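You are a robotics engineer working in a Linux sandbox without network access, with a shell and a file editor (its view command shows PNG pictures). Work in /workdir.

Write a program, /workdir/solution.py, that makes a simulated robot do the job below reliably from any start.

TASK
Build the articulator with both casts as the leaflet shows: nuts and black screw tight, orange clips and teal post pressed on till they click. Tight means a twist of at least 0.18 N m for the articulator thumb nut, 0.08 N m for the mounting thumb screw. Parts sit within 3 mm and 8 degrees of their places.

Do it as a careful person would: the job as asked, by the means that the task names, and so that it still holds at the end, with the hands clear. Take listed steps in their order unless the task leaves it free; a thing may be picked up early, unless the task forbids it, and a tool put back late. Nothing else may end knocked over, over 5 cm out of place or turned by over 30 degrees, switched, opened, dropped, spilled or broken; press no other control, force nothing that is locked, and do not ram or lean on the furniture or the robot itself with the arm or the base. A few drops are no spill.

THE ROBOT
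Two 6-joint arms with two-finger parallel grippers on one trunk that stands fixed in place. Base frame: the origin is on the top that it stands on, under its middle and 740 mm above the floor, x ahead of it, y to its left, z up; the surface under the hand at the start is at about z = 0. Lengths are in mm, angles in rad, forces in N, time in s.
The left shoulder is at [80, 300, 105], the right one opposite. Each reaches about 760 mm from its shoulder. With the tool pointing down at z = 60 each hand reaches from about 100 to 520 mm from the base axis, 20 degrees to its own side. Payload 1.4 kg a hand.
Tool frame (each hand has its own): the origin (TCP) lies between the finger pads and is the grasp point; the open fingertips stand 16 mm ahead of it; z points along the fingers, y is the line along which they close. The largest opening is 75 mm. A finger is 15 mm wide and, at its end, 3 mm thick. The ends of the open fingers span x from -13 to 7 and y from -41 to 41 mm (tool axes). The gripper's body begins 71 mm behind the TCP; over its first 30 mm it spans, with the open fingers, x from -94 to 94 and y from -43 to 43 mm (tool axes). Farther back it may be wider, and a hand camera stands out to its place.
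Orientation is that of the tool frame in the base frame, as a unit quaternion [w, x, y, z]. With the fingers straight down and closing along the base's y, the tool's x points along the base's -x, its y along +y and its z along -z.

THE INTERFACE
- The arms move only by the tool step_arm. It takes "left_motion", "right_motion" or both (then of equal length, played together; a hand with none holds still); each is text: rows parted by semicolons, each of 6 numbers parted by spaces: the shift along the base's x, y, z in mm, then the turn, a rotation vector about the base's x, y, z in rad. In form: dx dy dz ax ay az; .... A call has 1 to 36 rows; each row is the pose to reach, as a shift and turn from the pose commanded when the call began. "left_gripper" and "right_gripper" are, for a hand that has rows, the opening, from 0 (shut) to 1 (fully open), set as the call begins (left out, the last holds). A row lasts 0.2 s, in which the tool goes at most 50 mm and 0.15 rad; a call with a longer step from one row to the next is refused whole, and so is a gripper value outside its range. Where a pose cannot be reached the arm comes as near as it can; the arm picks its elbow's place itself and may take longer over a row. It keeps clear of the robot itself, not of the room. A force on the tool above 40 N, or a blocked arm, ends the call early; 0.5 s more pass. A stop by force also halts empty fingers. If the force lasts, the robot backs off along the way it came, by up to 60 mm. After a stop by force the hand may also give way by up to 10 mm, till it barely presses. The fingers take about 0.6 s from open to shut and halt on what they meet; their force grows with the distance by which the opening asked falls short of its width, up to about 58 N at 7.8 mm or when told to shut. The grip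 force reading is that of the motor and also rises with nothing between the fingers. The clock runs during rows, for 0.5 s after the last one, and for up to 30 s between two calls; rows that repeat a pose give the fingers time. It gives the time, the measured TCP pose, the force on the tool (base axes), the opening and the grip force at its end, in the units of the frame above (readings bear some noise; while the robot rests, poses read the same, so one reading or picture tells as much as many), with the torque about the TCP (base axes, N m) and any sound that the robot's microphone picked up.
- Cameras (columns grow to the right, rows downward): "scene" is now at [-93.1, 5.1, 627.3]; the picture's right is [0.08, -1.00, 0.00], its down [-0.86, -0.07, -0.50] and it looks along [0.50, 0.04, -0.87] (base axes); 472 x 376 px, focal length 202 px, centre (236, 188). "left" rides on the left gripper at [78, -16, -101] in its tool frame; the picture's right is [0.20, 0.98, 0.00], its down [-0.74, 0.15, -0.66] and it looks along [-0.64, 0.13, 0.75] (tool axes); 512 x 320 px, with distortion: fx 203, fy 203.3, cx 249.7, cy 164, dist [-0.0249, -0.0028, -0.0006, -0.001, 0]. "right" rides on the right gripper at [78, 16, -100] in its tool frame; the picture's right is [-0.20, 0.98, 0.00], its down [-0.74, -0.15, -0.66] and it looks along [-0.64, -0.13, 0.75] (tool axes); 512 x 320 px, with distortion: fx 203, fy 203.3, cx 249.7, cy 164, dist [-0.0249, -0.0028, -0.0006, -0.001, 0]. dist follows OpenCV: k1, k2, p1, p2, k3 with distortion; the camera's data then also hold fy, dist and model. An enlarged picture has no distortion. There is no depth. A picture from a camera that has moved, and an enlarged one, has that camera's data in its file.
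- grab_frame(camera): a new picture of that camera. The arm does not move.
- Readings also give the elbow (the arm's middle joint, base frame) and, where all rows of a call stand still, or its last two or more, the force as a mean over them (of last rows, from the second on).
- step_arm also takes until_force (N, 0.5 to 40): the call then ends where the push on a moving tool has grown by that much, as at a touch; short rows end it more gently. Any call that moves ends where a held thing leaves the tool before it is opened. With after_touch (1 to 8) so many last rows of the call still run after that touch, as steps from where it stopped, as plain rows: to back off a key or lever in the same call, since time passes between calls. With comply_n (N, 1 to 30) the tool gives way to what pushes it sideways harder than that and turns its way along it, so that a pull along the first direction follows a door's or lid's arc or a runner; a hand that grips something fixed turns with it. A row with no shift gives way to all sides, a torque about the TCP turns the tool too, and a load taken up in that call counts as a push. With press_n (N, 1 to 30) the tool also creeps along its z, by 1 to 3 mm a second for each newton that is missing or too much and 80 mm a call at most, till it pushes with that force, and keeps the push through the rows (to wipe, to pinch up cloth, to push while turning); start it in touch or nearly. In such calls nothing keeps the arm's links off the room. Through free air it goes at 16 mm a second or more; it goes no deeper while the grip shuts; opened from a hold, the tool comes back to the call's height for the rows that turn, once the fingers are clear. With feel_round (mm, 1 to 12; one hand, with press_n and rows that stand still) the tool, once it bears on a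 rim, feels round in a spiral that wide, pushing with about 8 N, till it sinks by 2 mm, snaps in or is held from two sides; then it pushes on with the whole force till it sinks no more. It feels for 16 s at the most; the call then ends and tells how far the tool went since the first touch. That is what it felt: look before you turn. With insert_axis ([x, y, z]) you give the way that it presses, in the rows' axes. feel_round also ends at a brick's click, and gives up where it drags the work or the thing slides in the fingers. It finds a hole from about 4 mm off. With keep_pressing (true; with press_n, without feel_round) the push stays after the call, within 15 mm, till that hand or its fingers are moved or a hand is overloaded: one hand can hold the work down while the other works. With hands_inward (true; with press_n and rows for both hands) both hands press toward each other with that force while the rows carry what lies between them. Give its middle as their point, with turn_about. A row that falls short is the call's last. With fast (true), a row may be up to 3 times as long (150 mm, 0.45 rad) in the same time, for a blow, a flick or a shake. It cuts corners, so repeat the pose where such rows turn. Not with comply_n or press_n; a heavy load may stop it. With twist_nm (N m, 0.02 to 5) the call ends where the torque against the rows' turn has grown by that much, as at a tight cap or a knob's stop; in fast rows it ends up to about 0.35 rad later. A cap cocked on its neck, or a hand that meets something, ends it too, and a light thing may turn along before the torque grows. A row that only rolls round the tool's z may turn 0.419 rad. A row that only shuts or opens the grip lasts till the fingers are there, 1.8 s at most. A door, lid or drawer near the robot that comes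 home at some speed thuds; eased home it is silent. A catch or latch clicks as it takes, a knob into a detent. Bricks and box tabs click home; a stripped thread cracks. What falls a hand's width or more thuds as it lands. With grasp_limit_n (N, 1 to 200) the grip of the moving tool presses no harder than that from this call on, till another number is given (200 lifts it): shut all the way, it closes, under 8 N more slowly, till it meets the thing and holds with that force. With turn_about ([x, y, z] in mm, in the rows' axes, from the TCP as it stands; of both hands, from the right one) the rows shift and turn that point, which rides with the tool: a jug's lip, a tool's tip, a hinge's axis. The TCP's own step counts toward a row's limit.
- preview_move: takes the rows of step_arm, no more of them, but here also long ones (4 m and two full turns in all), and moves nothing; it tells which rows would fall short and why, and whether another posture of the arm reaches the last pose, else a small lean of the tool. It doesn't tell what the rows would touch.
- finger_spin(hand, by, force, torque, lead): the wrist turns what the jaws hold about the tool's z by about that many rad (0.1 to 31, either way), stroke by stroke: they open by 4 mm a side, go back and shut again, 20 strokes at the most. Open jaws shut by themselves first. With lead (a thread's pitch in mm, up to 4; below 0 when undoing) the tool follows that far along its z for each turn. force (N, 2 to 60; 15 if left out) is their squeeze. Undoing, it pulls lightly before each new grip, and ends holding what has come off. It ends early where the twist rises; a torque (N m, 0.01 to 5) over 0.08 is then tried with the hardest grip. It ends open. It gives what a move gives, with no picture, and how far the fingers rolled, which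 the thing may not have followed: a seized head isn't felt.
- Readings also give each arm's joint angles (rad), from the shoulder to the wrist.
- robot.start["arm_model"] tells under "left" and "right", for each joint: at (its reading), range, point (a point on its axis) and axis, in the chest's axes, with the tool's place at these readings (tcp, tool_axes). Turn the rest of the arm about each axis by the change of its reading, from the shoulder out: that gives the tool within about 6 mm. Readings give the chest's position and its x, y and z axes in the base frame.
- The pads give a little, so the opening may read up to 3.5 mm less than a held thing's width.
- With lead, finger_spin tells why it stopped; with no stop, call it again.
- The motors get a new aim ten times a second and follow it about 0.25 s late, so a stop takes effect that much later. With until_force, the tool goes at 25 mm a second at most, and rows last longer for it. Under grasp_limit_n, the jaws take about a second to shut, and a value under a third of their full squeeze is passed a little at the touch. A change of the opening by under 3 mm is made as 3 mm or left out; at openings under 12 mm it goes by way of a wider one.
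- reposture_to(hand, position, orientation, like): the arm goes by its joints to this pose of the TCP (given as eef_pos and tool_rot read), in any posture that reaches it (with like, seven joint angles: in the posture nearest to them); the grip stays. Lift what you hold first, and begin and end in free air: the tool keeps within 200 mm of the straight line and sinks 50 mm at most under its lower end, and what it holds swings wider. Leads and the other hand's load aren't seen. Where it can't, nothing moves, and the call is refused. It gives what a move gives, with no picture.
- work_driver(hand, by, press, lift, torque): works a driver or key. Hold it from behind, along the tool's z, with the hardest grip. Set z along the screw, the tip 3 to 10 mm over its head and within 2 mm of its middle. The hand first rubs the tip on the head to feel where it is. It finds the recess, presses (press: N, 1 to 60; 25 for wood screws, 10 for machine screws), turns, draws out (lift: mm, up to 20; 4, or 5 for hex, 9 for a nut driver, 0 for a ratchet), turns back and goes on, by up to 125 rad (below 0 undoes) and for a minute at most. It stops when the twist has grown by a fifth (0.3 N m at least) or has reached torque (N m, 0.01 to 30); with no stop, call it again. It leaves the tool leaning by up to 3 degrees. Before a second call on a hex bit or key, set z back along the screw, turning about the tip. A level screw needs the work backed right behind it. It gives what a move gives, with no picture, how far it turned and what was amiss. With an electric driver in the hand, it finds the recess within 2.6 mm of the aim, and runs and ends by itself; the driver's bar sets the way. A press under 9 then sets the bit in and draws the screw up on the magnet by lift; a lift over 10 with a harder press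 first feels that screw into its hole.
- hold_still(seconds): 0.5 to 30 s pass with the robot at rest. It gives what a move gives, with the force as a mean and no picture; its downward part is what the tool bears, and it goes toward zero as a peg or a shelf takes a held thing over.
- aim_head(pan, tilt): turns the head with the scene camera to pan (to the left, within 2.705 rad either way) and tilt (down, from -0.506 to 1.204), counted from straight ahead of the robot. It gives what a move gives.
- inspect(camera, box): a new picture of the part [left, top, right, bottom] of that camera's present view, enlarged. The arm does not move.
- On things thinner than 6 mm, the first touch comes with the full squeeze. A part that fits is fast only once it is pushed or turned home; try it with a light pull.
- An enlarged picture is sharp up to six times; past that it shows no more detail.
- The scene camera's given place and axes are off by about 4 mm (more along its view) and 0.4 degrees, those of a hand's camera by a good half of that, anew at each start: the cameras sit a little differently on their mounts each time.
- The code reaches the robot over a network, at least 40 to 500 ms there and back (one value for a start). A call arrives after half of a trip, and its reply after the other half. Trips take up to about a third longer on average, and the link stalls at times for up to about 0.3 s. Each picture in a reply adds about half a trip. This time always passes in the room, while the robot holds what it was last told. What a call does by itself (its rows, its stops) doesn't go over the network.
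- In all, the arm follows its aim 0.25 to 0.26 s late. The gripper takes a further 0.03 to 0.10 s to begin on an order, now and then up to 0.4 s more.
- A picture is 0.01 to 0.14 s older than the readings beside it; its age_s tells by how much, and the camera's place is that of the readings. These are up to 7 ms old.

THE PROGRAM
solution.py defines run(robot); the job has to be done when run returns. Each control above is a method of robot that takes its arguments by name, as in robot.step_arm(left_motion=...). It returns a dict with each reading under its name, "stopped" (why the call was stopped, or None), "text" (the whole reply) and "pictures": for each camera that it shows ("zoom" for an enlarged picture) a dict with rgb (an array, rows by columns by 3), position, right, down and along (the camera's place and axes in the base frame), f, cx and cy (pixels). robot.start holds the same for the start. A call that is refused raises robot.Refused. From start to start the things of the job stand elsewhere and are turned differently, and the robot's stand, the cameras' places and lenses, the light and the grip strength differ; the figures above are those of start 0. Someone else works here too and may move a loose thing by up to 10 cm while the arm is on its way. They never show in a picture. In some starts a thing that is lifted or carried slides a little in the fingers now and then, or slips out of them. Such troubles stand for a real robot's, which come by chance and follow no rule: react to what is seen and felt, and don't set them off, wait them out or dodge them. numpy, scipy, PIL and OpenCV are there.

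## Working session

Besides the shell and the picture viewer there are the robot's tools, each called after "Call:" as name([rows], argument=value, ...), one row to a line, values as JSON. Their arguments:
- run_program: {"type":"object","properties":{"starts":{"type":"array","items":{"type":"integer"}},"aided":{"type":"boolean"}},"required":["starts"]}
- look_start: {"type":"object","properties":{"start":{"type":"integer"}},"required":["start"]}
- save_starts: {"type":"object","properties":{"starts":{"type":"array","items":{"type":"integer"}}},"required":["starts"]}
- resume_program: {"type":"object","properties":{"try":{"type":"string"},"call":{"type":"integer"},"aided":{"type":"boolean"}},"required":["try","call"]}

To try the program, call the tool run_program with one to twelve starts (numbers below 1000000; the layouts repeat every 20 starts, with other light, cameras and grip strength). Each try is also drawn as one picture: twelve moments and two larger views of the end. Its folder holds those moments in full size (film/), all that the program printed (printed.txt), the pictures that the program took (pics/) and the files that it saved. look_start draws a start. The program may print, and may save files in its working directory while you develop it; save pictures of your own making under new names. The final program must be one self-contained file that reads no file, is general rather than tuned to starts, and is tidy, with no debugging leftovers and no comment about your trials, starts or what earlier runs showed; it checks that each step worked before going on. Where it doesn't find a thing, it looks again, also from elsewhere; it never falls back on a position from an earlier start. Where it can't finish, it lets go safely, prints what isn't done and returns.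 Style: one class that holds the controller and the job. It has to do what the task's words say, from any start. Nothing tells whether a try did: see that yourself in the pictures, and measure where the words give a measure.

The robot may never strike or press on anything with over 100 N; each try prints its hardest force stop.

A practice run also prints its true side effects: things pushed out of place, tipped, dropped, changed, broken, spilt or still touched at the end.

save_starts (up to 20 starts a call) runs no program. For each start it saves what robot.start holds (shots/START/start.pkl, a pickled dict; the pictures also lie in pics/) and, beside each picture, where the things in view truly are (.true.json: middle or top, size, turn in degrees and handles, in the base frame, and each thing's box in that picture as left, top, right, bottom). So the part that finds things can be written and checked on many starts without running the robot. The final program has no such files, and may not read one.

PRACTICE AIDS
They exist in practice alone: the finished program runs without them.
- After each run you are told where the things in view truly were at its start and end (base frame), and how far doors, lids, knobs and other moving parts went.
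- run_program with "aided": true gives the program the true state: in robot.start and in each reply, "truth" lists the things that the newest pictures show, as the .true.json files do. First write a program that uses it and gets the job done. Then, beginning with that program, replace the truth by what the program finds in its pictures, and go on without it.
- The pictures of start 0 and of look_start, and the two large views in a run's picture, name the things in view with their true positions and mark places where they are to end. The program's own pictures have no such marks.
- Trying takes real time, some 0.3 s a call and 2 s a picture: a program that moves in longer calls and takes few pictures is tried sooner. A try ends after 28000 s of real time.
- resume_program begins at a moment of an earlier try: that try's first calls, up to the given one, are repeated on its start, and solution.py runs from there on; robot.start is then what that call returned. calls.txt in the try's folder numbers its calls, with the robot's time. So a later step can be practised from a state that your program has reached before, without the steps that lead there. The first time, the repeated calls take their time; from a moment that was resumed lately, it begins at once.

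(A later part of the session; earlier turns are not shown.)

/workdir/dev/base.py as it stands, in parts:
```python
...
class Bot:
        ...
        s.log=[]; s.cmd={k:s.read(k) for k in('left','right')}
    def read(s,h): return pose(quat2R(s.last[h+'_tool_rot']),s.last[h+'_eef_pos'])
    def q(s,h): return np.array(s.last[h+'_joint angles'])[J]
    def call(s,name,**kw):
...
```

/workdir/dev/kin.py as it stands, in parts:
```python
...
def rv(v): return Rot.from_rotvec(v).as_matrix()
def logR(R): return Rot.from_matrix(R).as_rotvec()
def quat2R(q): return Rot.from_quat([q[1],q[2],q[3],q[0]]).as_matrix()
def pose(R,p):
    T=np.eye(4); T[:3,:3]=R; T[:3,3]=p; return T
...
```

View /workdir/pics/m.png

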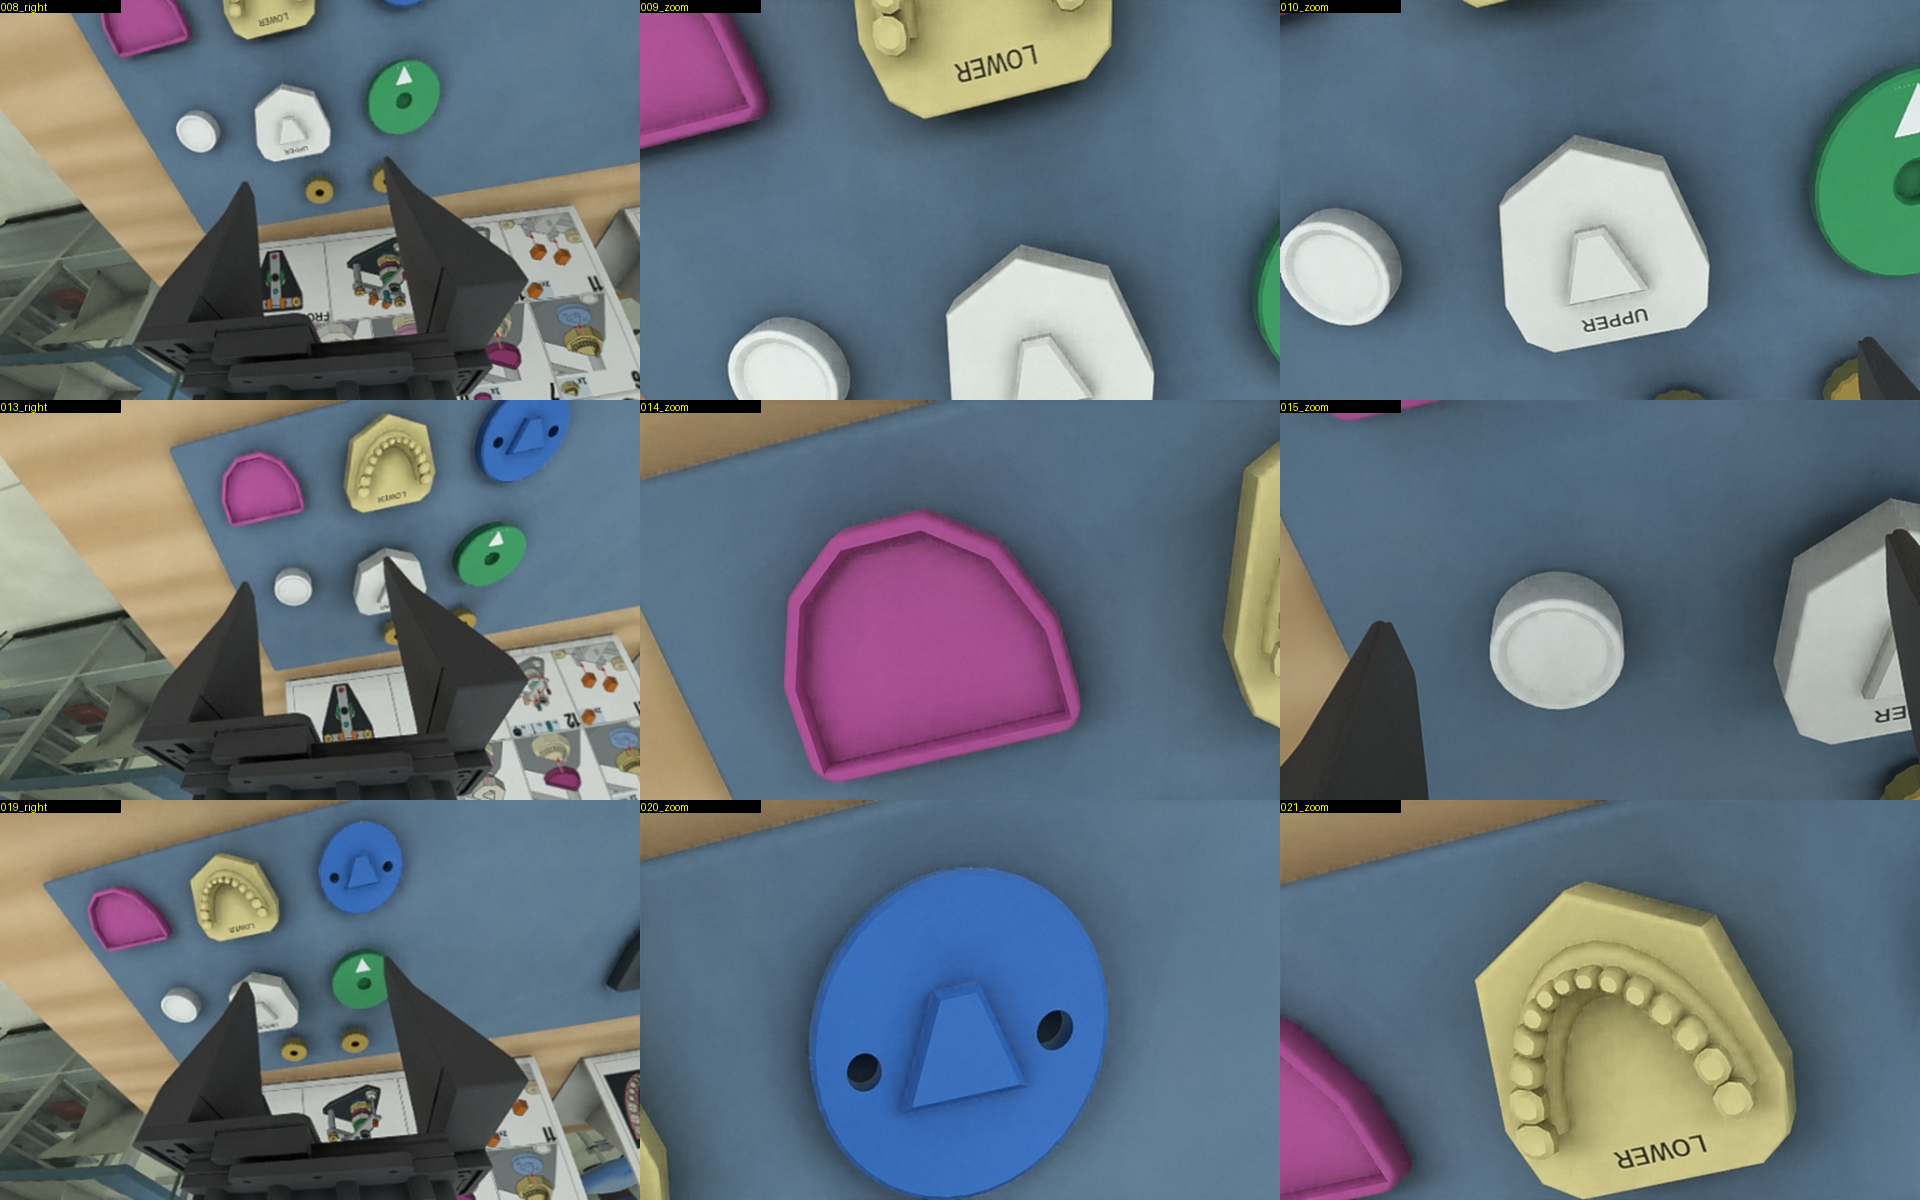

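View /workdir/pics/m2.png

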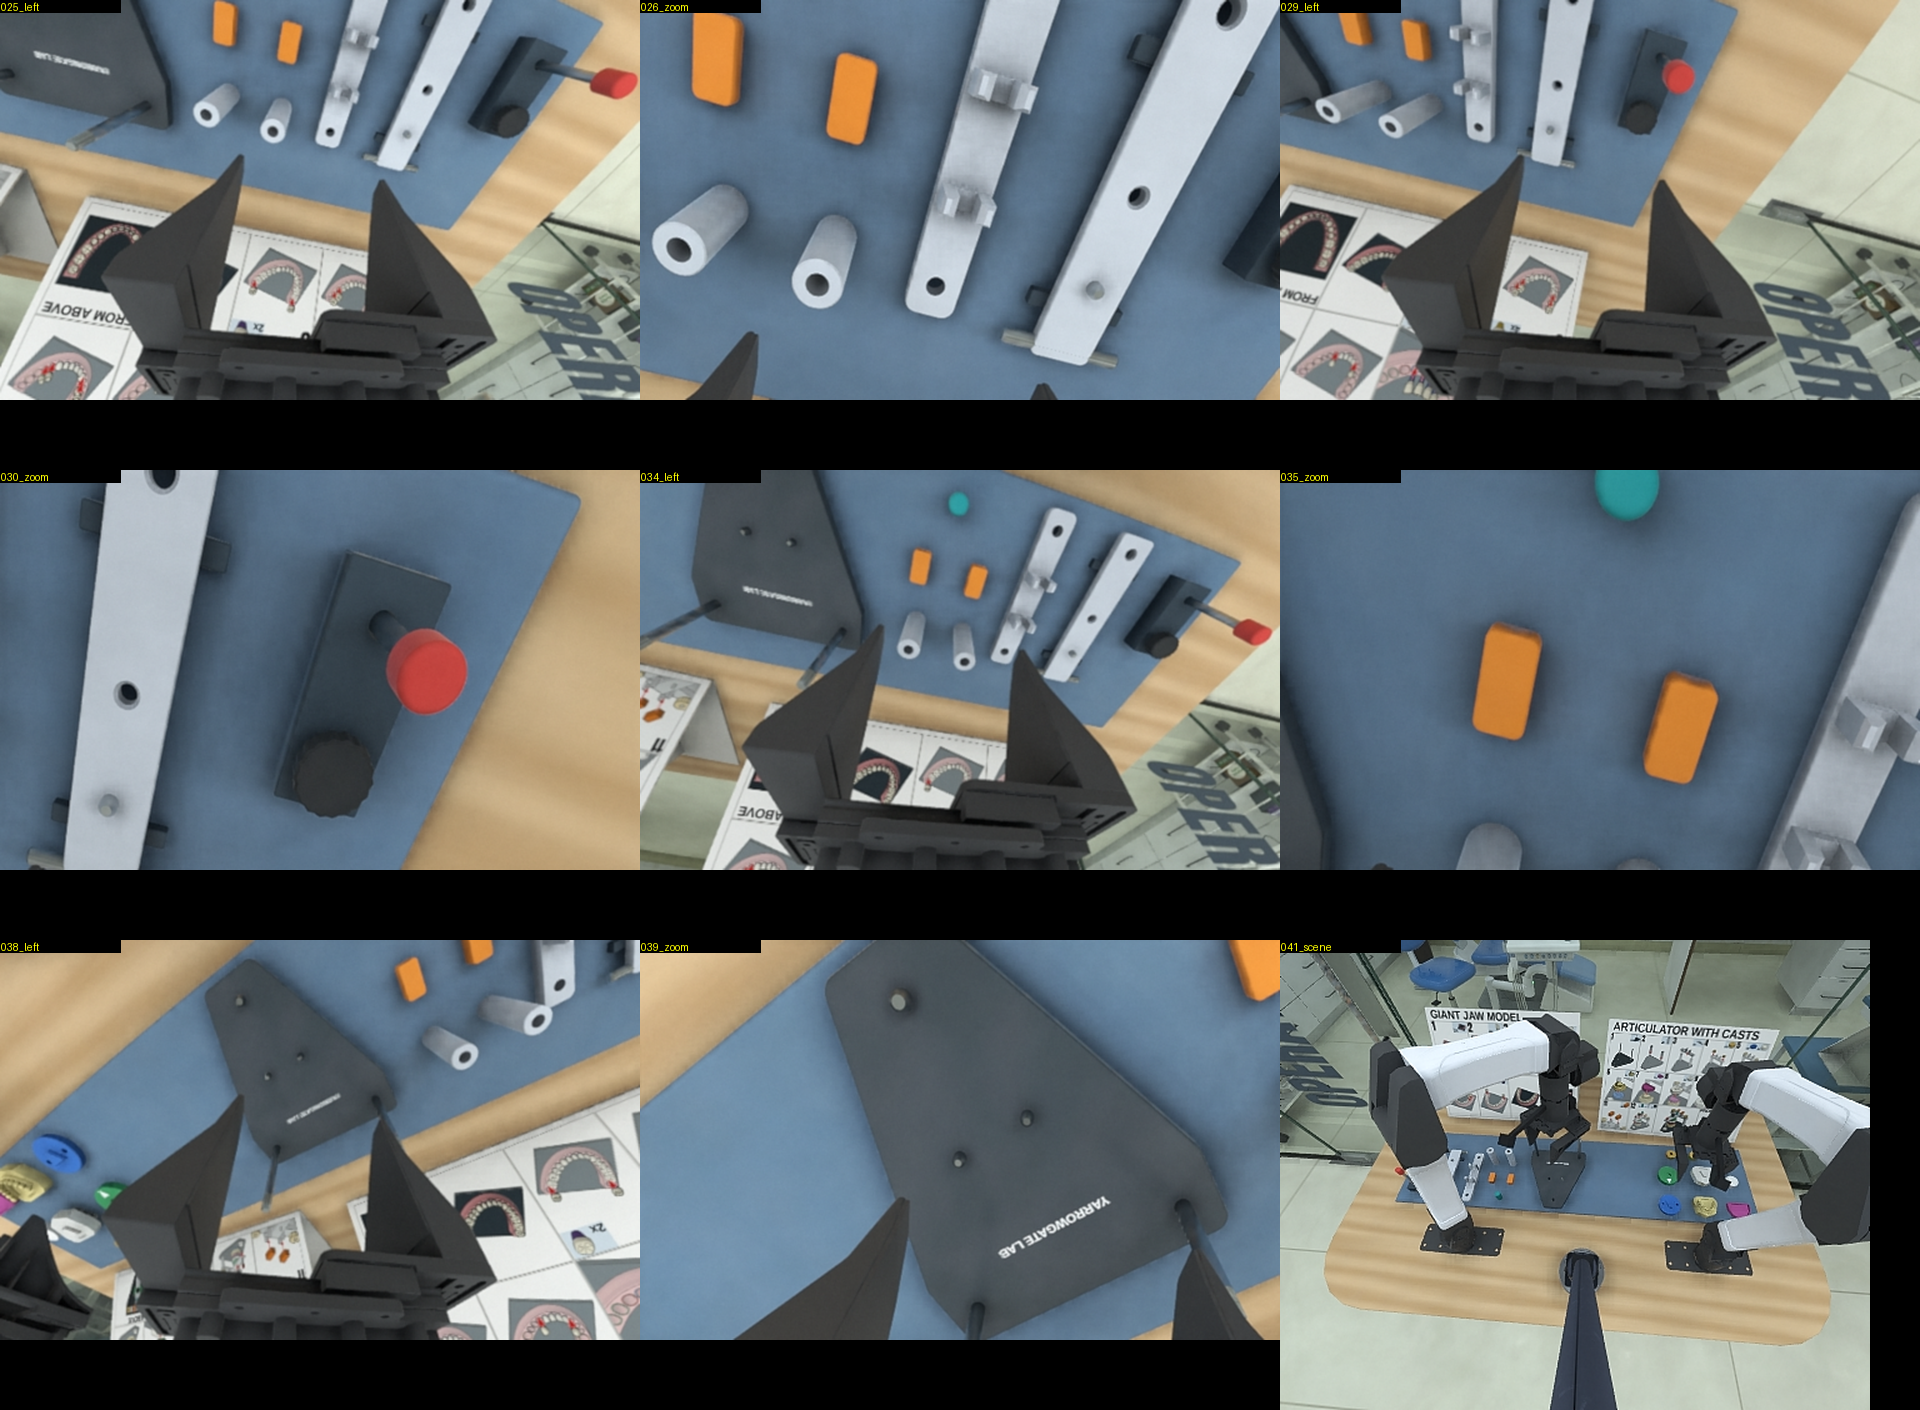

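```bash
cd /workdir; python3 - <<'EOF'
import pickle,numpy as np
np.set_printoptions(precision=4,suppress=True)
L=pickle.load(open('runs/004_start0/log.pkl','rb'))
seen={}
for n,kw,r,last in L:
    if n in('grab_frame','inspect'):
        for c,p in r['pictures'].items(): print(n,kw,c,{k:v for k,v in p.items() if k in('position','along','f','cx','cy','age_s')},r['text'][:40])
    t=r.get('truth')
    if t:
        for x in (t if isinstance(t,list) else t['things']): seen[x['name'],tuple(x['centre'])]=x
for k,v in seen.items(): print(v)
print([k for k in L[7][2]], L[0][2]['pictures'])
EOF
```

```text
grab_frame {'camera': 'right'} right {'position': array([ 202.7, -284.6,  220. ]), 'along': array([ 0.6423, -0.1343, -0.7546]), 'f': 203.0, 'cx': 249.7, 'cy': 164.0, 'age_s': 0.11} taken
inspect {'camera': 'right', 'box': [119, 0, 299, 112]} zoom {'position': array([ 202.7, -284.6,  220. ]), 'along': array([ 0.6422, -0.1343, -0.7546]), 'f': 557.7, 'cx': 371.1, 'cy': 462.9, 'age_s': 0.09} 2.75 times; it has an f, cx and cy of it
inspect {'camera': 'right', 'box': [143, 30, 323, 143]} zoom {'position': array([ 202.7, -284.6,  220. ]), 'along': array([ 0.6422, -0.1343, -0.7546]), 'f': 564.3, 'cx': 303.0, 'cy': 378.3, 'age_s': 0.104} 2.78 times; it has an f, cx and cy of it
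grab_frame {'camera': 'right'} right {'position': array([ 141.7, -362.9,  199.6]), 'along': array([ 0.6447, -0.137 , -0.7521]), 'f': 203.0, 'cx': 249.7, 'cy': 164.0, 'age_s': 0.096} taken
inspect {'camera': 'right', 'box': [147, 18, 287, 105]} zoom {'position': array([ 141.7, -362.9,  199.6]), 'along': array([ 0.6447, -0.137 , -0.7521]), 'f': 725.0, 'cx': 374.9, 'cy': 530.7, 'age_s': 0.1} 3.57 times; it has an f, cx and cy of it
inspect {'camera': 'right', 'box': [174, 97, 314, 184]} zoom {'position': array([ 141.7, -362.9,  199.6]), 'along': array([ 0.6447, -0.137 , -0.7521]), 'f': 738.2, 'cx': 276.5, 'cy': 245.7, 'age_s': 0.113} 3.64 times; it has an f, cx and cy of it
grab_frame {'camera': 'right'} right {'position': array([ 144.2, -244.1,  201.6]), 'along': array([ 0.6427, -0.1268, -0.7556]), 'f': 203.0, 'cx': 249.7, 'cy': 164.0, 'age_s': 0.116} taken
inspect {'camera': 'right', 'box': [218, 4, 358, 91]} zoom {'position': array([ 144.2, -244.1,  201.6]), 'along': array([ 0.6428, -0.1269, -0.7555]), 'f': 715.4, 'cx': 116.1, 'cy': 577.6, 'age_s': 0.096} 3.52 times; it has an f, cx and cy of it
inspect {'camera': 'right', 'box': [111, 26, 251, 113]} zoom {'position': array([ 144.2, -244.1,  201.6]), 'along': array([ 0.6428, -0.1269, -0.7555]), 'f': 720.6, 'cx': 505.5, 'cy': 501.0, 'age_s': 0.109} 3.55 times; it has an f, cx and cy of it
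grab_frame {'camera': 'left'} left {'position': array([201.6, 285.6, 249.3]), 'along': array([ 0.6468,  0.1334, -0.7509]), 'f': 203.0, 'cx': 249.7, 'cy': 164.0, 'age_s': 0.094} taken
inspect {'camera': 'left', 'box': [152, 0, 392, 150]} zoom {'position': array([201.6, 285.7, 249.3]), 'along': array([ 0.6459,  0.1338, -0.7515]), 'f': 417.7, 'cx': 206.6, 'cy': 348.7, 'age_s': 0.118} 2.06 times; it has an f, cx and cy of it
grab_frame {'camera': 'left'} left {'position': array([162.7, 426.2, 249.6]), 'along': array([ 0.6458,  0.1298, -0.7524]), 'f': 203.0, 'cx': 249.7, 'cy': 164.0, 'age_s': 0.111} taken
inspect {'camera': 'left', 'box': [183, 0, 383, 125]} zoom {'position': array([162.7, 426.1, 249.6]), 'along': array([ 0.6463,  0.13  , -0.7519]), 'f': 498.9, 'cx': 169.7, 'cy': 415.7, 'age_s': 0.09} 2.46 times; it has an f, cx and cy of it
grab_frame {'camera': 'left'} left {'position': array([162. , 226.1, 249.3]), 'along': array([ 0.6383,  0.1348, -0.7579]), 'f': 203.0, 'cx': 249.7, 'cy': 164.0, 'age_s': 0.093} taken
inspect {'camera': 'left', 'box': [168, 25, 328, 125]} zoom {'position': array([162. , 226.1, 249.3]), 'along': array([ 0.6383,  0.1348, -0.7579]), 'f': 636.1, 'cx': 260.8, 'cy': 442.0, 'age_s': 0.097} 3.13 times; it has an f, cx and cy of it
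grab_frame {'camera': 'left'} left {'position': array([174.6, 144.8, 249.7]), 'along': array([ 0.5475, -0.3589, -0.7559]), 'f': 203.0, 'cx': 249.7, 'cy': 164.0, 'age_s': 0.109} taken
inspect {'camera': 'left', 'box': [96, 28, 336, 178]} zoom {'position': array([174.6, 144.8, 249.7]), 'along': array([ 0.5475, -0.3589, -0.7559]), 'f': 422.4, 'cx': 328.6, 'cy': 290.2, 'age_s': 0.089} 2.08 times; it has an f, cx and cy of it
grab_frame {'camera': 'scene'} scene {'position': array([-93.1,   5.1, 627.3]), 'along': array([ 0.4967,  0.0382, -0.8671]), 'f': 202.2, 'cx': 236.0, 'cy': 188.0, 'age_s': 0.112} taken
{'name': 'column sleeve', 'centre': [286.0, 215.0, 39.0], 'size': [19.0, 19.0, 62.0], 'yaw': -90.0, 'tilt': 0, 'foot_top_z': [8.0, 70.0]}
{'name': 'column sleeve', 'centre': [286.0, 265.0, 39.0], 'size': [19.0, 19.0, 62.0], 'yaw': -90.0, 'tilt': 0, 'foot_top_z': [8.0, 70.0]}
{'name': 'hinge bridge', 'centre': [233.0, 315.0, 26.0], 'size': [150.0, 24.0, 36.0], 'yaw': 0.0, 'tilt': 0, 'foot_top_z': [8.0, 44.0]}
{'name': 'pin table', 'centre': [266.0, -395.0, 14.0], 'size': [32.0, 32.0, 13.0], 'yaw': -90.0, 'tilt': 0, 'foot_top_z': [8.0, 21.0]}
{'name': 'lower mounting plate', 'centre': [186.0, -220.0, 16.0], 'size': [56.0, 56.0, 15.0], 'yaw': -90.0, 'tilt': 0, 'foot_top_z': [8.0, 23.0]}
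{'name': 'lower study cast', 'centre': [184.0, -310.0, 22.0], 'size': [59.0, 54.0, 28.0], 'yaw': -90.0, 'tilt': 0, 'foot_top_z': [8.0, 36.0]}
{'name': 'upper study cast', 'centre': [270.0, -315.0, 25.0], 'size': [59.0, 54.0, 33.0], 'yaw': -90.0, 'tilt': 0, 'foot_top_z': [8.0, 41.0]}
{'name': 'upper mounting plate', 'centre': [274.0, -225.0, 14.0], 'size': [56.0, 56.0, 12.0], 'yaw': -90.0, 'tilt': 0, 'foot_top_z': [8.0, 20.0]}
{'name': 'upper arm', 'centre': [236.0, 385.0, 23.0], 'size': [62.0, 155.0, 16.0], 'yaw': -90.0, 'tilt': 0, 'foot_top_z': [15.0, 31.0]}
{'name': 'incisal pin', 'centre': [191.0, 460.0, 56.0], 'size': [15.0, 15.0, 96.0], 'yaw': -90.0, 'tilt': 0, 'foot_top_z': [8.0, 104.0]}
{'name': 'articulator thumb nut', 'centre': [344.0, -240.0, 16.0], 'size': [28.0, 28.0, 15.0], 'yaw': -90.0, 'tilt': 0, 'foot_top_z': [8.0, 23.0]}
{'name': 'hinge clip', 'centre': [231.0, 210.0, 15.0], 'size': [15.0, 28.0, 13.0], 'yaw': -90.0, 'tilt': 0, 'foot_top_z': [8.0, 21.0]}
{'name': 'articulator thumb nut', 'centre': [344.0, -305.0, 16.0], 'size': [28.0, 28.0, 15.0], 'yaw': -90.0, 'tilt': 0, 'foot_top_z': [8.0, 23.0]}
{'name': 'hinge clip', 'centre': [231.0, 262.0, 15.0], 'size': [15.0, 28.0, 13.0], 'yaw': -90.0, 'tilt': 0, 'foot_top_z': [8.0, 21.0]}
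{'name': 'rest post', 'centre': [176.0, 230.0, 22.0], 'size': [15.0, 15.0, 28.0], 'yaw': -90.0, 'tilt': 0, 'foot_top_z': [8.0, 36.0]}
{'name': 'articulator leaflet', 'centre': [519.0, -239.0, 133.0], 'size': [420.0, 193.0, 265.0], 'yaw': -93.0, 'tilt': 0, 'foot_top_z': [0.0, 265.0]}
{'name': 'jaw leaflet', 'centre': [551.0, 255.0, 133.0], 'size': [420.0, 193.0, 265.0], 'yaw': -90.0, 'tilt': 0, 'foot_top_z': [0.0, 265.0]}
{'name': 'wax bite', 'centre': [182.0, -398.0, 13.0], 'size': [57.0, 42.0, 10.0], 'yaw': -90.0, 'tilt': 0, 'foot_top_z': [8.0, 18.0]}
{'name': 'mounting thumb screw', 'centre': [236.0, 460.0, 32.0], 'size': [27.0, 27.0, 26.0], 'yaw': -90.0, 'tilt': 0, 'foot_top_z': [19.0, 45.0]}
['stopped', 'text', '2.75 times; it has an f, cx and cy of its own', 'truth', 'pictures'] {}
```

```bash
cd /workdir; cat > dev/vis.py <<'EOF'
import numpy as np, cv2
from types import SimpleNamespace as NS
from kin import *
def circle(r,n=40,c=(0,0)):
    a=(np.arange(n)+.5)*2*np.pi/n
    return np.c_[c[0]+r*np.cos(a),c[1]+r*np.sin(a)]
def inset(P,d):
    P=np.asarray(P,float); e=np.roll(P,-1,0)-P; n=np.c_[e[:,1],-e[:,0]]/np.linalg.norm(e,axis=1)[:,None]; m=np.roll(n,1,0)
    return P-d*(n+m)/(1+(n*m).sum(1))[:,None]
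def rounded(P,r,k=4):
    P=inset(P,r); e=np.roll(P,-1,0)-P; a=np.arctan2(-e[:,0],e[:,1]); b=np.roll(a,1); out=[]
    for p,a1,a0 in zip(P,a,b):
        t=a0+np.linspace(0,1,k)*((a1-a0)%(2*np.pi)); out.append(p+r*np.c_[np.cos(t),np.sin(t)])
    return np.vstack(out)
def mirrored(H):
    H=[tuple(p) for p in H]
    return np.array(H+[(x,-y) for x,y in H[::-1] if y!=0],float)
def rect(lx,ly,c=(0,0)): return mirrored([(lx/2,ly/2),(-lx/2,ly/2)])+c
def loft(rings,T=None,seen=True):
    V=np.array([np.c_[P,np.full(len(P),z)] for P,z in rings]); k,n=V.shape[:2]
    if T is not None: V=V@T[:3,:3].T+T[:3,3]
    A,B,C,D=V[:-1],np.roll(V[:-1],-1,1),np.roll(V[1:],-1,1),V[1:]
    up=np.array([0,0,1.]) if T is None else T[:3,2]
    N=np.vstack([np.cross(C-A,D-B).reshape(-1,3),-up,up]); N/=np.linalg.norm(N,axis=1)[:,None]
    V=V.reshape(-1,3); d=(V@N.T).max(0)
    i=np.arange(k*n).reshape(k,n); f=np.arange((k-1)*n).reshape(k-1,n); F=(k-1)*n
    E=np.vstack([np.c_[i.ravel(),np.roll(i,-1,1).ravel(),np.r_[np.full(n,F),f.ravel()],np.r_[f.ravel(),np.full(n,F+1)]],
                 np.c_[i[:-1].ravel(),i[1:].ravel(),f.ravel(),np.roll(f,1,1).ravel()]])
    return NS(V=V,N=N,d=d,E=E,solid=True,seen=seen)
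def prism(P,z0,z1,b0=0,b1=0,**kw):
    r=([(inset(P,b0),z0)] if b0 else [])+[(P,z0+b0),(P,z1-b1)]+([(inset(P,b1),z1)] if b1 else [])
    return loft(r,**kw)
def lathe(prof,c=(0,0),n=40,**kw): return loft([(circle(r,n,c),z) for r,z in prof],**kw)
def mark(P,z,T=None):
    n=len(P); V=np.c_[P,np.full(n,z)]; i=np.arange(n); N=np.array([[0,0,1.]])
    if T is not None: V=V@T[:3,:3].T+T[:3,3]; N=N@T[:3,:3].T
    return NS(V=V,N=N,d=V[:1]@N[0],E=np.c_[i,np.roll(i,-1),0*i,0*i],solid=False,seen=True)
def camT(p): return pose(Rot.from_matrix(np.c_[p['right'],p['down'],p['along']]).as_matrix(),p['position'])
def project(p,X):
    z=np.maximum(X[...,2],1e-3); x=X[...,0]/z; y=X[...,1]/z
    if p.get('dist') is not None:
        k1,k2,p1,p2,_=p['dist']; r=np.minimum(x*x+y*y,3.); g=1+k1*r+k2*r*r
        x,y=x*g+2*p1*x*y+p2*(r+2*x*x),y*g+p1*(r+2*y*y)+2*p2*x*y
    return np.stack([p['f']*x+p['cx'],p.get('fy',p['f'])*y+p['cy']],-1)+OFF
OFF=-0.5
def inv(T): return pose(T[:3,:3].T,-T[:3,:3].T@T[:3,3])
def xf(T,P): return np.asarray(P)@T[:3,:3].T+T[:3,3]
def twist(v): return pose(rv(v[3:]),v[:3])
def outline(p,Tc,things,step=4,margin=3):
    """things: list of (solids,T). returns samples."""
    h,w=p['rgb'].shape[:2]; out=[]; occ=[]
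    for ti,(S,T) in enumerate(things):
        M=inv(Tc)@T; eye=inv(M)[:3,3]
        for si,s in enumerate(S):
            X=xf(M,s.V)
            if X[:,2].max()<20: continue
            uv=project(p,X); lo,hi=uv.min(0),uv.max(0)
            if X[:,2].min()<20: lo,hi=np.array([-1e4,-1e4]),np.array([1e4,1e4])
            if hi[0]<0 or hi[1]<0 or lo[0]>w or lo[1]>h: continue
            if s.solid: occ.append((ti,si,s,inv(M),eye,lo,hi))
            if not s.seen: continue
            fr=s.N@eye>s.d
            E=s.E[fr[s.E[:,2]]!=fr[s.E[:,3]]] if s.solid else s.E[fr[s.E[:,2]]]
            if not len(E): continue
            a,b=X[E[:,0]],X[E[:,1]]
            L=np.linalg.norm(np.cross(a+b,b-a),axis=1)/np.linalg.norm(a+b,axis=1)*p['f']/np.maximum(np.maximum(a[:,2],b[:,2]),60)/step
            c=np.r_[0,np.cumsum(L)]; u=np.arange(.5,c[-1]); k=np.searchsorted(c,u)-1; t=(u-c[k])/L[k]
            P=a[k]+t[:,None]*(b-a)[k]; d=(b-a)[k]; d=d/np.linalg.norm(d,axis=1)[:,None]
            q=project(p,P); tg=project(p,P+.01*d)-q; tg/=np.linalg.norm(tg,axis=1)[:,None]+1e-12
            n=np.c_[tg[:,1],-tg[:,0]]
            n*=np.where((n*(project(p,P+.002*(X.mean(0)-P))-q)).sum(1)>0,-1,1)[:,None]
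            out.append(np.c_[P,q,n,np.full(len(k),ti),np.full(len(k),si),E[k,0],E[k,1],t])
    A=np.vstack(out) if out else np.zeros((0,12))
    A=A[(A[:,2]>20)&(A[:,3]>margin)&(A[:,3]<w-1-margin)&(A[:,4]>margin)&(A[:,4]<h-1-margin)&(np.hypot(A[:,0],A[:,1])<1.7*A[:,2])]
    ok=np.ones(len(A),bool)
    for ti,si,s,Mi,eye,lo,hi in occ:
        k=np.nonzero(ok&(A[:,3:5]>=lo-2).all(1)&(A[:,3:5]<=hi+2).all(1)&~((A[:,7]==ti)&(A[:,8]==si)))[0]
        if not len(k): continue
        den=(xf(Mi,A[k,:3])-eye)@s.N.T; num=s.d-.05-s.N@eye
        t=num/np.where(np.abs(den)<1e-9,1e-9,den)
        t0=np.where(den<0,t,0).max(1); t1=np.where(den>=0,t,1).min(1)
        ok[k[(t0<t1)&(t0<.999)]]=False
    A=A[ok]
    return NS(X=A[:,:3],uv=A[:,3:5],n=A[:,5:7],thing=A[:,7].astype(int),solid=A[:,8].astype(int),a=A[:,9].astype(int),b=A[:,10].astype(int),t=A[:,11])
def sample(img,uv):
    sh=uv.shape[:-1]; m=uv.reshape(-1,2).astype(np.float32); n=len(m); pad=-n%1000
    m=np.vstack([m,np.zeros((pad,2),np.float32)]).reshape(-1,1000,2)
    o=cv2.remap(img,m,None,cv2.INTER_LINEAR,borderMode=cv2.BORDER_REPLICATE)
    return o.reshape((-1,)+img.shape[2:])[:n].reshape(sh+img.shape[2:])
def prep(p):
    if 'img' not in p: p['img']=cv2.GaussianBlur(np.sqrt(p['rgb'].astype(np.float32)+10)*22,(0,0),.6)
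    return p['img']
def profiles(p,uv,n,reach):
    s=np.arange(-reach-1.5,reach+1.51,.5); t=np.c_[-n[:,1],n[:,0]]
    P=sample(prep(p),uv[:,None,None]+s[None,:,None,None]*n[:,None,None]+np.array([-1.2,0,1.2])[None,None,:,None]*t[:,None,None]).mean(2)
    return s[2:-2],np.linalg.norm(P[:,4:]-P[:,:-4],axis=2),P
def edges(p,uv,n,reach):
    s,G,_=profiles(p,uv,n,reach)
    peak=(G[:,1:-1]>=G[:,:-2])&(G[:,1:-1]>G[:,2:])
    sc=np.where(peak,np.sqrt(G[:,1:-1])*np.exp(-.5*(s[1:-1]/reach/.8)**2),0); k=sc.argmax(1)+1; i=np.arange(len(k))
    a,b,c=G[i,k-1],G[i,k],G[i,k+1]
    return s[k]+.25*(a-c)/np.minimum(a-2*b+c,-1e-6),np.where(sc.max(1)>0,b,0)
def overlay(p,Tc,things,sc=2,step=3):
    o=outline(p,Tc,things,step); im=cv2.resize(p['rgb'],None,fx=sc,fy=sc,interpolation=cv2.INTER_CUBIC)
    for u in (o.uv+.5)*sc-.5: cv2.circle(im,(int(round(u[0]*8)),int(round(u[1]*8))),5,(255,0,0),-1,cv2.LINE_AA,3)
    return im
def tile(ims,cols,out):
    w=max(i.shape[1] for i in ims); h=max(i.shape[0] for i in ims); W=np.zeros((h*((len(ims)+cols-1)//cols),w*cols,3),np.uint8)
    for k,i in enumerate(ims): W[k//cols*h:k//cols*h+i.shape[0],k%cols*w:k%cols*w+i.shape[1]]=i
    cv2.imwrite(out,W[...,::-1])
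def topview(p,Tc,c,z,half,res,grid=10):
    hx,hy=half; xs=c[0]+hx-(np.arange(int(2*hx*res))+.5)/res; ys=c[1]+hy-(np.arange(int(2*hy*res))+.5)/res
    X,Y=np.meshgrid(xs,ys,indexing='ij'); uv=project(p,xf(inv(Tc),np.stack([X,Y,0*X+z],-1))).astype(np.float32)
    im=cv2.remap(p['rgb'],uv,None,cv2.INTER_CUBIC); o=im.copy()
    for g in range(-int(hx//grid)*grid,int(hx)+1,grid):
        v=int((hx-g)*res); cv2.line(o,(0,v),(im.shape[1],v),(255,255,0),1); cv2.putText(im,str(g),(0,v),0,.35,(255,0,0))
    for g in range(-int(hy//grid)*grid,int(hy)+1,grid):
        u=int((hy-g)*res); cv2.line(o,(u,0),(u,im.shape[0]),(255,255,0),1); cv2.putText(im,str(g),(u,10),0,.35,(255,0,0))
    return cv2.addWeighted(im,.75,o,.25,0)
def backproj(p,Tc,uv,z):
    uv=np.atleast_2d(uv).astype(float); xy=(uv-OFF-[p['cx'],p['cy']])/p['f']
    for _ in range(8): xy+=(uv-project(p,np.c_[xy,np.ones(len(xy))]))/p['f']
    d=np.c_[xy,np.ones(len(xy))]@Tc[:3,:3].T
    return Tc[:3,3]+d*((z-Tc[2,3])/d[:,2])[:,None]
EOF
python3 - <<'EOF'
import sys; sys.path.insert(0,'dev')
from vis import *
import json
from PIL import Image
from scipy.optimize import least_squares
np.set_printoptions(precision=1,suppress=True)
def load(f):
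    p=json.load(open(f+'.json')); p['rgb']=np.array(Image.open(f+'.png').convert('RGB')); return p
P={k:load(f'runs/003_start0/pics/0{k}_zoom') for k in (13,14,15,16)}
org={13:(0,0),14:(849,0),15:(0,676),16:(849,676)}
def px(k,u,v): return (np.array([u,v])-org[k]+.5)/1.8-.5
obs=[(14,1203,172,(286,265,70)),(14,1348,172,(286,215,70)),(14,1282,508,(176,230,36)),(16,1134,786,(344,-240,23)),(16,1305,786,(344,-305,23)),(16,1123,947,(274,-225,20)),(16,1592,962,(266,-395,21)),(15,769,848,(286,265,70))]
T0=camT(P[13])
def res(v): return np.r_[np.concatenate([project(P[k],xf(inv(T0@twist(v)),X))-px(k,u,w) for k,u,w,X in obs]),v[:3]/6,v[3:]/.01]
r=least_squares(res,np.zeros(6),x_scale=[1,1,1,.01,.01,.01]); print(r.x[:3],np.degrees(r.x[3:]),r.fun); Tc=T0@twist(r.x)
def show(n,k,pts,z): print(n,[tuple(backproj(P[k],Tc,px(k,*q),z)[0,:2].round(1).tolist()) for q in pts])
for z in (16,18,20):
    show(f'base{z}',13,[(143,145),(552,143),(130,240),(553,240),(250,581),(398,581),(182,190),(505,188),(280,364),(382,364),(321,527)],z)
for z in (100,105,110,115): show(f'rodtip{z}',13,[(136,39),(497,38)],z)
for z in (16,18,20): show(f'bridge{z}',14,[(1116,234),(1040,533),(1092,202),(1158,202),(999,575),(1072,575)],z)
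show('posts',14,[(1048,295),(1096,295),(1020,397),(1068,397)],44)
show('arm',15,[(461,863),(544,863),(445,1048),(473,950)],23); show('axle',15,[(419,878),(590,878)],19)
show('mat',15,[(258,734),(31,1297)],8);show('mat',16,[(1632,726)],8)
show('blue',16,[(1096,1170),(1201,1170)],18);show('key',16,[(1113,1146),(1178,1146),(1144,1192),(1166,1192)],23)
for z in (34,36): show('upper',16,[(1311,871),(1432,871),(1287,892),(1464,892),(1460,915),(1290,915),(1321,967),(1441,967),(1391,988)],z)
show('ukey',16,[(1353,900),(1417,900),(1386,943),(1407,943)],41)
show('tri',16,[(1113,978),(1145,978),(1135,1007)],20)
for z in (22,24): show('lower',16,[(1336,1098),(1465,1098),(1311,1120),(1350,1205),(1425,1229),(1478,1205)],z)
EOF
```

```text
[-7.5 -1.9 -1. ] [-0.2  0.4  0.2] [-0.2  0.3  0.4  0.  -0.3 -0.8 -0.4 -0.2 -0.9 -0.5 -0.4  0.3  1.3  0.5
  0.3  0.3 -1.2 -0.3 -0.2 -0.3  0.8  0.4]
base16 [(334.5, 163.2), (334.7, 7.9), (292.0, 163.8), (291.2, 7.7), (157.1, 109.7), (156.8, 60.1), (314.0, 146.6), (314.3, 25.6), (239.7, 105.1), (239.5, 68.8), (176.6, 87.0)]
base18 [(333.1, 162.7), (333.3, 7.9), (290.7, 163.3), (289.9, 7.7), (156.3, 109.4), (156.0, 60.0), (312.6, 146.1), (312.9, 25.5), (238.6, 104.7), (238.4, 68.6), (175.7, 86.7)]
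base20 [(331.7, 162.2), (331.9, 7.9), (289.5, 162.7), (288.7, 7.7), (155.4, 109.0), (155.1, 59.8), (311.3, 145.7), (311.6, 25.5), (237.5, 104.4), (237.3, 68.4), (174.8, 86.5)]
rodtip100 [(319.7, 148.6), (319.5, 26.3)]
rodtip105 [(315.8, 147.3), (315.7, 26.1)]
rodtip110 [(311.9, 145.9), (311.8, 26.0)]
rodtip115 [(308.0, 144.6), (307.9, 25.8)]
bridge16 [(295.4, 316.7), (175.7, 317.6), (309.5, 328.6), (309.4, 304.0), (160.5, 327.8), (160.4, 303.4)]
bridge18 [(294.1, 315.7), (174.9, 316.6), (308.2, 327.5), (308.1, 303.1), (159.7, 326.8), (159.6, 302.5)]
bridge20 [(292.8, 314.7), (174.0, 315.6), (306.9, 326.5), (306.8, 302.1), (158.9, 325.7), (158.8, 301.5)]
posts [(252.9, 320.9), (252.8, 304.3), (213.1, 321.4), (213.0, 305.3)]
arm [(311.9, 399.4), (311.7, 368.7), (234.2, 384.5), (274.3, 385.1)]
axle [(308.0, 415.7), (307.7, 352.5)]
mat [(383.3, 504.9), (148.4, 506.7)]
mat [(383.0, -450.0)]
blue [(186.3, -202.0), (186.1, -238.0)]
key [(192.9, -207.5), (192.8, -229.8), (175.8, -215.2), (175.7, -222.7)]
upper [(297.7, -294.0), (297.5, -338.2), (288.7, -283.3), (288.4, -347.6), (278.6, -343.6), (278.9, -282.3), (257.2, -288.8), (256.9, -331.4), (248.5, -311.7)]
upper [(296.4, -292.9), (296.2, -337.0), (287.4, -282.3), (287.1, -346.4), (277.3, -342.5), (277.6, -281.4), (256.0, -287.8), (255.8, -330.3), (247.3, -310.6)]
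ukey [(280.7, -302.8), (280.6, -325.7), (262.7, -310.4), (262.7, -317.8)]
tri [(261.2, -219.5), (261.1, -231.1), (249.1, -225.5)]
lower [(211.4, -288.6), (211.1, -333.6), (202.9, -278.0), (171.0, -284.4), (162.1, -307.7), (170.8, -327.7)]
lower [(210.4, -287.6), (210.1, -332.4), (201.9, -277.1), (170.2, -283.5), (161.3, -306.6), (169.9, -326.6)]
```

```bash
cd /workdir; cat > dev/models.py <<'EOF'
from vis import *
G=dict(
 mat=dict(lx=235,ly=955,h=8,r=3,b=.8),
 base=dict(x0=96,y0=77,x1=53,y1=77,x2=-81,y2=24,r=8,h=12,b=1,rx=75,ry=60,rr=4,rh=102.5,rb=1.,py=18,pr=3,ph=7,pt=1.8,pb=2.5,fx=-62,fr=4,fh=8,ft=2.5,fb=3),
 sleeve=dict(r=9.5,h=62,b=.6,hole=4.6),
 bridge=dict(l=150,w=24,h=12,r=5,b=.8,hole=4.6,s=60,px=20,pw=8,py0=4.5,py1=11,ph=36,pb=1),
 nut=dict(r=13.6,h=15,b=.6,hole=4.2),
 table=dict(r=16,h=13,b=.8),
 blue=dict(r=28,h=10,b=.8,hole=3.5,s=18,k0=9,k1=-10,w0=12,w1=5,kh=15,kb=1),
 green=dict(r=28,h=12,b=.8,hole=6,t0=-13,t1=-25,tw=6),
 lower=dict(x0=25,y0=22,x1=17,y1=29.5,x2=7,y2=29.5,x3=-17,y3=21,x4=-29,h=14,b=.6),
 upper=dict(x0=25,y0=22,x1=17,y1=29.5,x2=7,y2=29.5,x3=-17,y3=21,x4=-29,z0=14,h=28,b=.6),
 wax=dict(x0=16,y0=28.5,x1=0,y1=27,x2=-13,y2=22,x3=-22,y3=12,x4=-26,h=10,b=.6,r=2),
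 arm=dict(x0=80,x1=-75,w=30,h=8,r=4,b=.8,ax=75,az=4,ar=3.8,al=31,gx=38,gr=3.5,gh=16,gt=2,gb=3,hole=5,fx=-62,fhole=5),
 clip=dict(l=28,w=15,h=13,r=2.5,b=.8),
 post=dict(r=7.5,h=28,b=1.),
 pin=dict(r=7.5,z0=80,h=96,b=1,sr=3.5),
 screw=dict(r=13.2,z0=15,h=26,b=.6,sr=3.5),
 holder=dict(l=75,w=28,h=22),
 prop=dict(l=10,w=44,h=7),
)
def rod(r,z0,z1,b0,b1,c=(0,0),n=40,t=None,**kw):
    return lathe(([(r-b0,z0)] if b0 else [])+[(r,z0+b0),(r,z1-b1),(r-b1 if t is None else t,z1)],c,n,**kw)
def build(k,g=None):
    g=NS(**(g or G[k]))
    if k=='mat': return [prism(rounded(rect(g.lx,g.ly),g.r),-g.h,0,0,g.b)]
    if k=='base':
        S=[prism(rounded(mirrored([(g.x0,g.y0),(g.x1,g.y1),(g.x2,g.y2)]),g.r),0,g.h,g.b,g.b)]
        for s in(1,-1): S+=[rod(g.rr,g.h,g.rh,0,g.rb,(g.rx,s*g.ry),20),rod(g.pr,g.h,g.h+g.ph,0,g.pb,(0,s*g.py),20,g.pt)]
        return S+[rod(g.fr,g.h,g.h+g.fh,0,g.fb,(g.fx,0),20,g.ft)]
    if k in('sleeve','nut'): return [rod(g.r,0,g.h,g.b,g.b),mark(circle(g.hole),g.h)]
    if k in('table','post'): return [rod(g.r,0,g.h,g.b,g.b)]
    if k=='bridge':
        S=[prism(rounded(rect(g.l,g.w),g.r),0,g.h,g.b,g.b)]+[mark(circle(g.hole,c=(s*g.s,0)),g.h) for s in(1,-1)]
        return S+[prism(rect(g.pw,g.py1-g.py0,(s*g.px,t*(g.py0+g.py1)/2)),g.h,g.ph,0,g.pb) for s in(1,-1) for t in(1,-1)]
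    if k=='blue': return [rod(g.r,0,g.h,g.b,g.b,n=60)]+[mark(circle(g.hole,c=(0,s*g.s)),g.h) for s in(1,-1)]+[prism(mirrored([(g.k0,g.w0),(g.k1,g.w1)]),g.h,g.kh,0,g.kb,seen=False)]
    if k=='green': return [rod(g.r,0,g.h,g.b,g.b,n=60),mark(mirrored([(g.t0,g.tw),(g.t1,0)]),g.h)]
    if k in('lower','upper'):
        P=mirrored([(g.x0,g.y0),(g.x1,g.y1),(g.x2,g.y2),(g.x3,g.y3),(g.x4,0)])
        return [prism(P,getattr(g,'z0',0),g.h,g.b,g.b)]
    if k=='wax': return [prism(rounded(mirrored([(g.x0,g.y0),(g.x1,g.y1),(g.x2,g.y2),(g.x3,g.y3),(g.x4,0)]),g.r,3),0,g.h,g.b,g.b)]
    if k=='arm':
        T=pose(rv([np.pi/2,0,0]),[g.ax,0,g.az])
        return [prism(rounded(rect(g.x0-g.x1,g.w,((g.x0+g.x1)/2,0)),g.r),0,g.h,g.b,g.b),rod(g.ar,-g.al,g.al,.5,.5,n=20,T=T),rod(g.gr,g.h,g.gh,0,g.gb,(g.gx,0),20,g.gt),mark(circle(g.hole),g.h),mark(circle(g.fhole,c=(g.fx,0)),g.h)]
    if k=='clip': return [prism(rounded(rect(g.l,g.w),g.r),0,g.h,g.b,g.b)]
    if k in('pin','screw'): return [rod(g.r,g.z0,g.h,g.b,g.b),rod(g.sr,0,g.z0,1,.01,n=20)]
    if k in('holder','prop'): return [prism(rect(g.l,g.w),0,g.h)]
LAY=dict(mat=(266,27.5,8,0),base=(236,85.5,8,0),sleeve1=(286,215,8,0),sleeve2=(286,265,8,0),bridge=(233,315,8,0),nut1=(344,-240,8,0),nut2=(344,-305,8,0),
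 table=(266,-395,8,0),blue=(186,-220,8,0),green=(274,-225,8,0),lower=(186,-310,8,0),upper=(272,-315,8,0),wax=(187,-398,8,0),arm=(233.5,385,15,0),
 clip1=(231,210,8,0),clip2=(231,262,8,0),post=(176,230,8,0),pin=(191,460,8,0),screw=(236,460,19,0),holder=(213.5,460,8,0))
def kind(n): return n.rstrip('12')
def layT(v): return pose(rv([0,0,np.radians(v[3])]),v[:3])
import os,pickle
if os.path.exists('/workdir/dev/fit.pkl'):
    _g,_l=pickle.load(open('/workdir/dev/fit.pkl','rb'))
    for k in _g:
        if k in G: G[k].update({a:b for a,b in _g[k].items() if a in G[k]})
    LAY.update(_l)
def scene(): return [(build(kind(n)),layT(v)) for n,v in LAY.items()]
EOF
cat > dev/off.py <<'EOF'
from models import *
np.set_printoptions(precision=2,suppress=True,linewidth=200)
def fingers_rough(T,w=75):
    S=[]
    for s in(1,-1):
        S.append(loft([(rect(70,45,(-15,s*(w/2+20))),-75),(rect(24,10,(-3,s*(w/2+3))),19)],seen=False))
    S.append(prism(rect(110,170,(-20,0)),-130,-62,seen=False))
    return (S,T)
def jac(p,o):
    X=o.X; Jm=np.stack([((project(p,X+.01*np.eye(3)[i])-o.uv)*o.n).sum(1)/.01 for i in range(3)],1)
    return Jm
def coarse(p,Tc,things,span=7):
    o=outline(p,Tc,things,6); g=cv2.GaussianBlur(prep(p),(0,0),1.5)
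    gx,gy=cv2.Sobel(g,cv2.CV_32F,1,0)/8,cv2.Sobel(g,cv2.CV_32F,0,1)/8
    M=np.dstack([(gx*gx).sum(2),(gx*gy).sum(2),(gy*gy).sum(2)]); W=np.c_[o.n[:,0]**2,2*o.n[:,0]*o.n[:,1],o.n[:,1]**2]
    best=np.zeros(3)
    for sp,st in((span,.8),(1,.25)):
        a=np.arange(-sp,sp+.01,st); H=best+np.radians(np.stack(np.meshgrid(a,a,a[::2]),-1).reshape(-1,3))
        uv=project(p,np.einsum('hji,nj->hni',Rot.from_rotvec(H).as_matrix(),o.X))
        e=np.sqrt(np.maximum((sample(M,uv)*W).sum(2),0)); sc=(e/(e+8)).mean(1); best=H[sc.argmax()]
    return Tc@twist(np.r_[0,0,0,best])
def fitcam(pics,Tc,things,extra,reaches=(6,4,3,2,2)):
    for reach in reaches:
        A=[];b=[]
        for p in pics:
            o=outline(p,Tc,things+extra(Tc)); d,s=edges(p,o.uv,o.n,reach); Jm=jac(p,o); k=s>10
            A.append(-np.c_[Jm,np.cross(o.X,Jm)][k]); b.append(d[k])
        A=np.vstack(A);b=np.concatenate(b); x=np.zeros(6)
        for _ in range(8):
            w=1/(1+((b-A@x)/(reach/4))**2); x=np.linalg.solve(A.T@(A*w[:,None])+np.diag([.01]*3+[100]*3),A.T@(w*b))
        Tc=Tc@twist(x)
    return Tc,np.median(np.abs(b-A@x)),len(b)
def stations(run):
    L=pickle.load(open(f'/workdir/runs/{run}/log.pkl','rb')); out=[]; cur={}
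    for n,kw,r,last in L:
        if n in('grab_frame','inspect'):
            h=kw['camera']; p=list(r['pictures'].values())[0]
            if h not in cur: cur[h]=NS(h=h,pics=[],last=last,run=run); out.append(cur[h])
            cur[h].pics.append(p)
        else: cur={}
    for s in out:
        s.Tr=camT(s.pics[0])
        if s.h!='scene': s.tool=pose(quat2R(s.last[s.h+'_tool_rot']),s.last[s.h+'_eef_pos']); s.q=np.array(s.last[s.h+'_joint angles'])[J]; s.w=s.last[s.h+'_gripper_width']
    return out
def extra(s): return (lambda Tc:[fingers_rough(Tc@inv(s.Tr)@s.tool,s.w)]) if s.h!='scene' else (lambda Tc:[])
EOF
python3 - <<'EOF'
import sys,time; sys.path.insert(0,'dev')
from off import *
th=scene(); ims=[]
S=stations('004_start0')
for s in S[:-1]:
    t=time.time()
    Tc=coarse(s.pics[0],s.Tr,th+extra(s)(s.Tr)); t1=time.time()
    Tc,m,n=fitcam(s.pics[:1],Tc,th,extra(s))
    D=Tc@inv(s.Tr); print(s.h,s.tool[:3,3],'tcp err',(D@s.tool)[:3,3]-s.tool[:3,3],np.degrees(logR(D[:3,:3])),m,n,t1-t,time.time()-t1)
    ims.append(overlay(s.pics[0],Tc,th+extra(s)(Tc))[:440]); s.Tc=Tc
tile([ims[i] for i in(1,2,4,5,6,3)],2,'pics/m.png')
EOF
```

```text
right [ 279.9 -301.2  118.9] tcp err [-1.72  1.14  0.19] [1.33 4.34 0.09] 0.34648889409486605 271 0.15113282203674316 0.04410815238952637
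right [ 219.  -380.2   99.1] tcp err [-1.14  6.41 -1.16] [3.47 3.18 0.64] 0.39284804663841455 247 0.10335969924926758 0.04436326026916504
right [ 221.3 -260.2  100.6] tcp err [-2.3  -1.06 -0.29] [0.46 3.13 0.9 ] 0.7145962900744922 297 0.1023716926574707 0.04774928092956543
left [280.5 301.  150.1] tcp err [ 0.47 -6.77  1.51] [-1.68  4.78  2.95] 0.31143086859527064 491 0.17284417152404785 0.06894207000732422
left [240.9 440.5 149.9] tcp err [  3.82 -15.12   2.32] [-3.91  2.38  2.79] 0.2878060553760521 407 0.11708974838256836 0.06320762634277344
left [239.4 241.2 149.1] tcp err [ 0.27 -3.24  1.33] [-0.3   4.78  3.26] 0.33232136994531625 493 0.16789841651916504 0.07201480865478516
left [240.  100.5 149.5] tcp err [ 2.72  9.21 -3.36] [2.96 4.54 3.21] 0.2690388231789552 347 0.10153412818908691 0.06995034217834473
```

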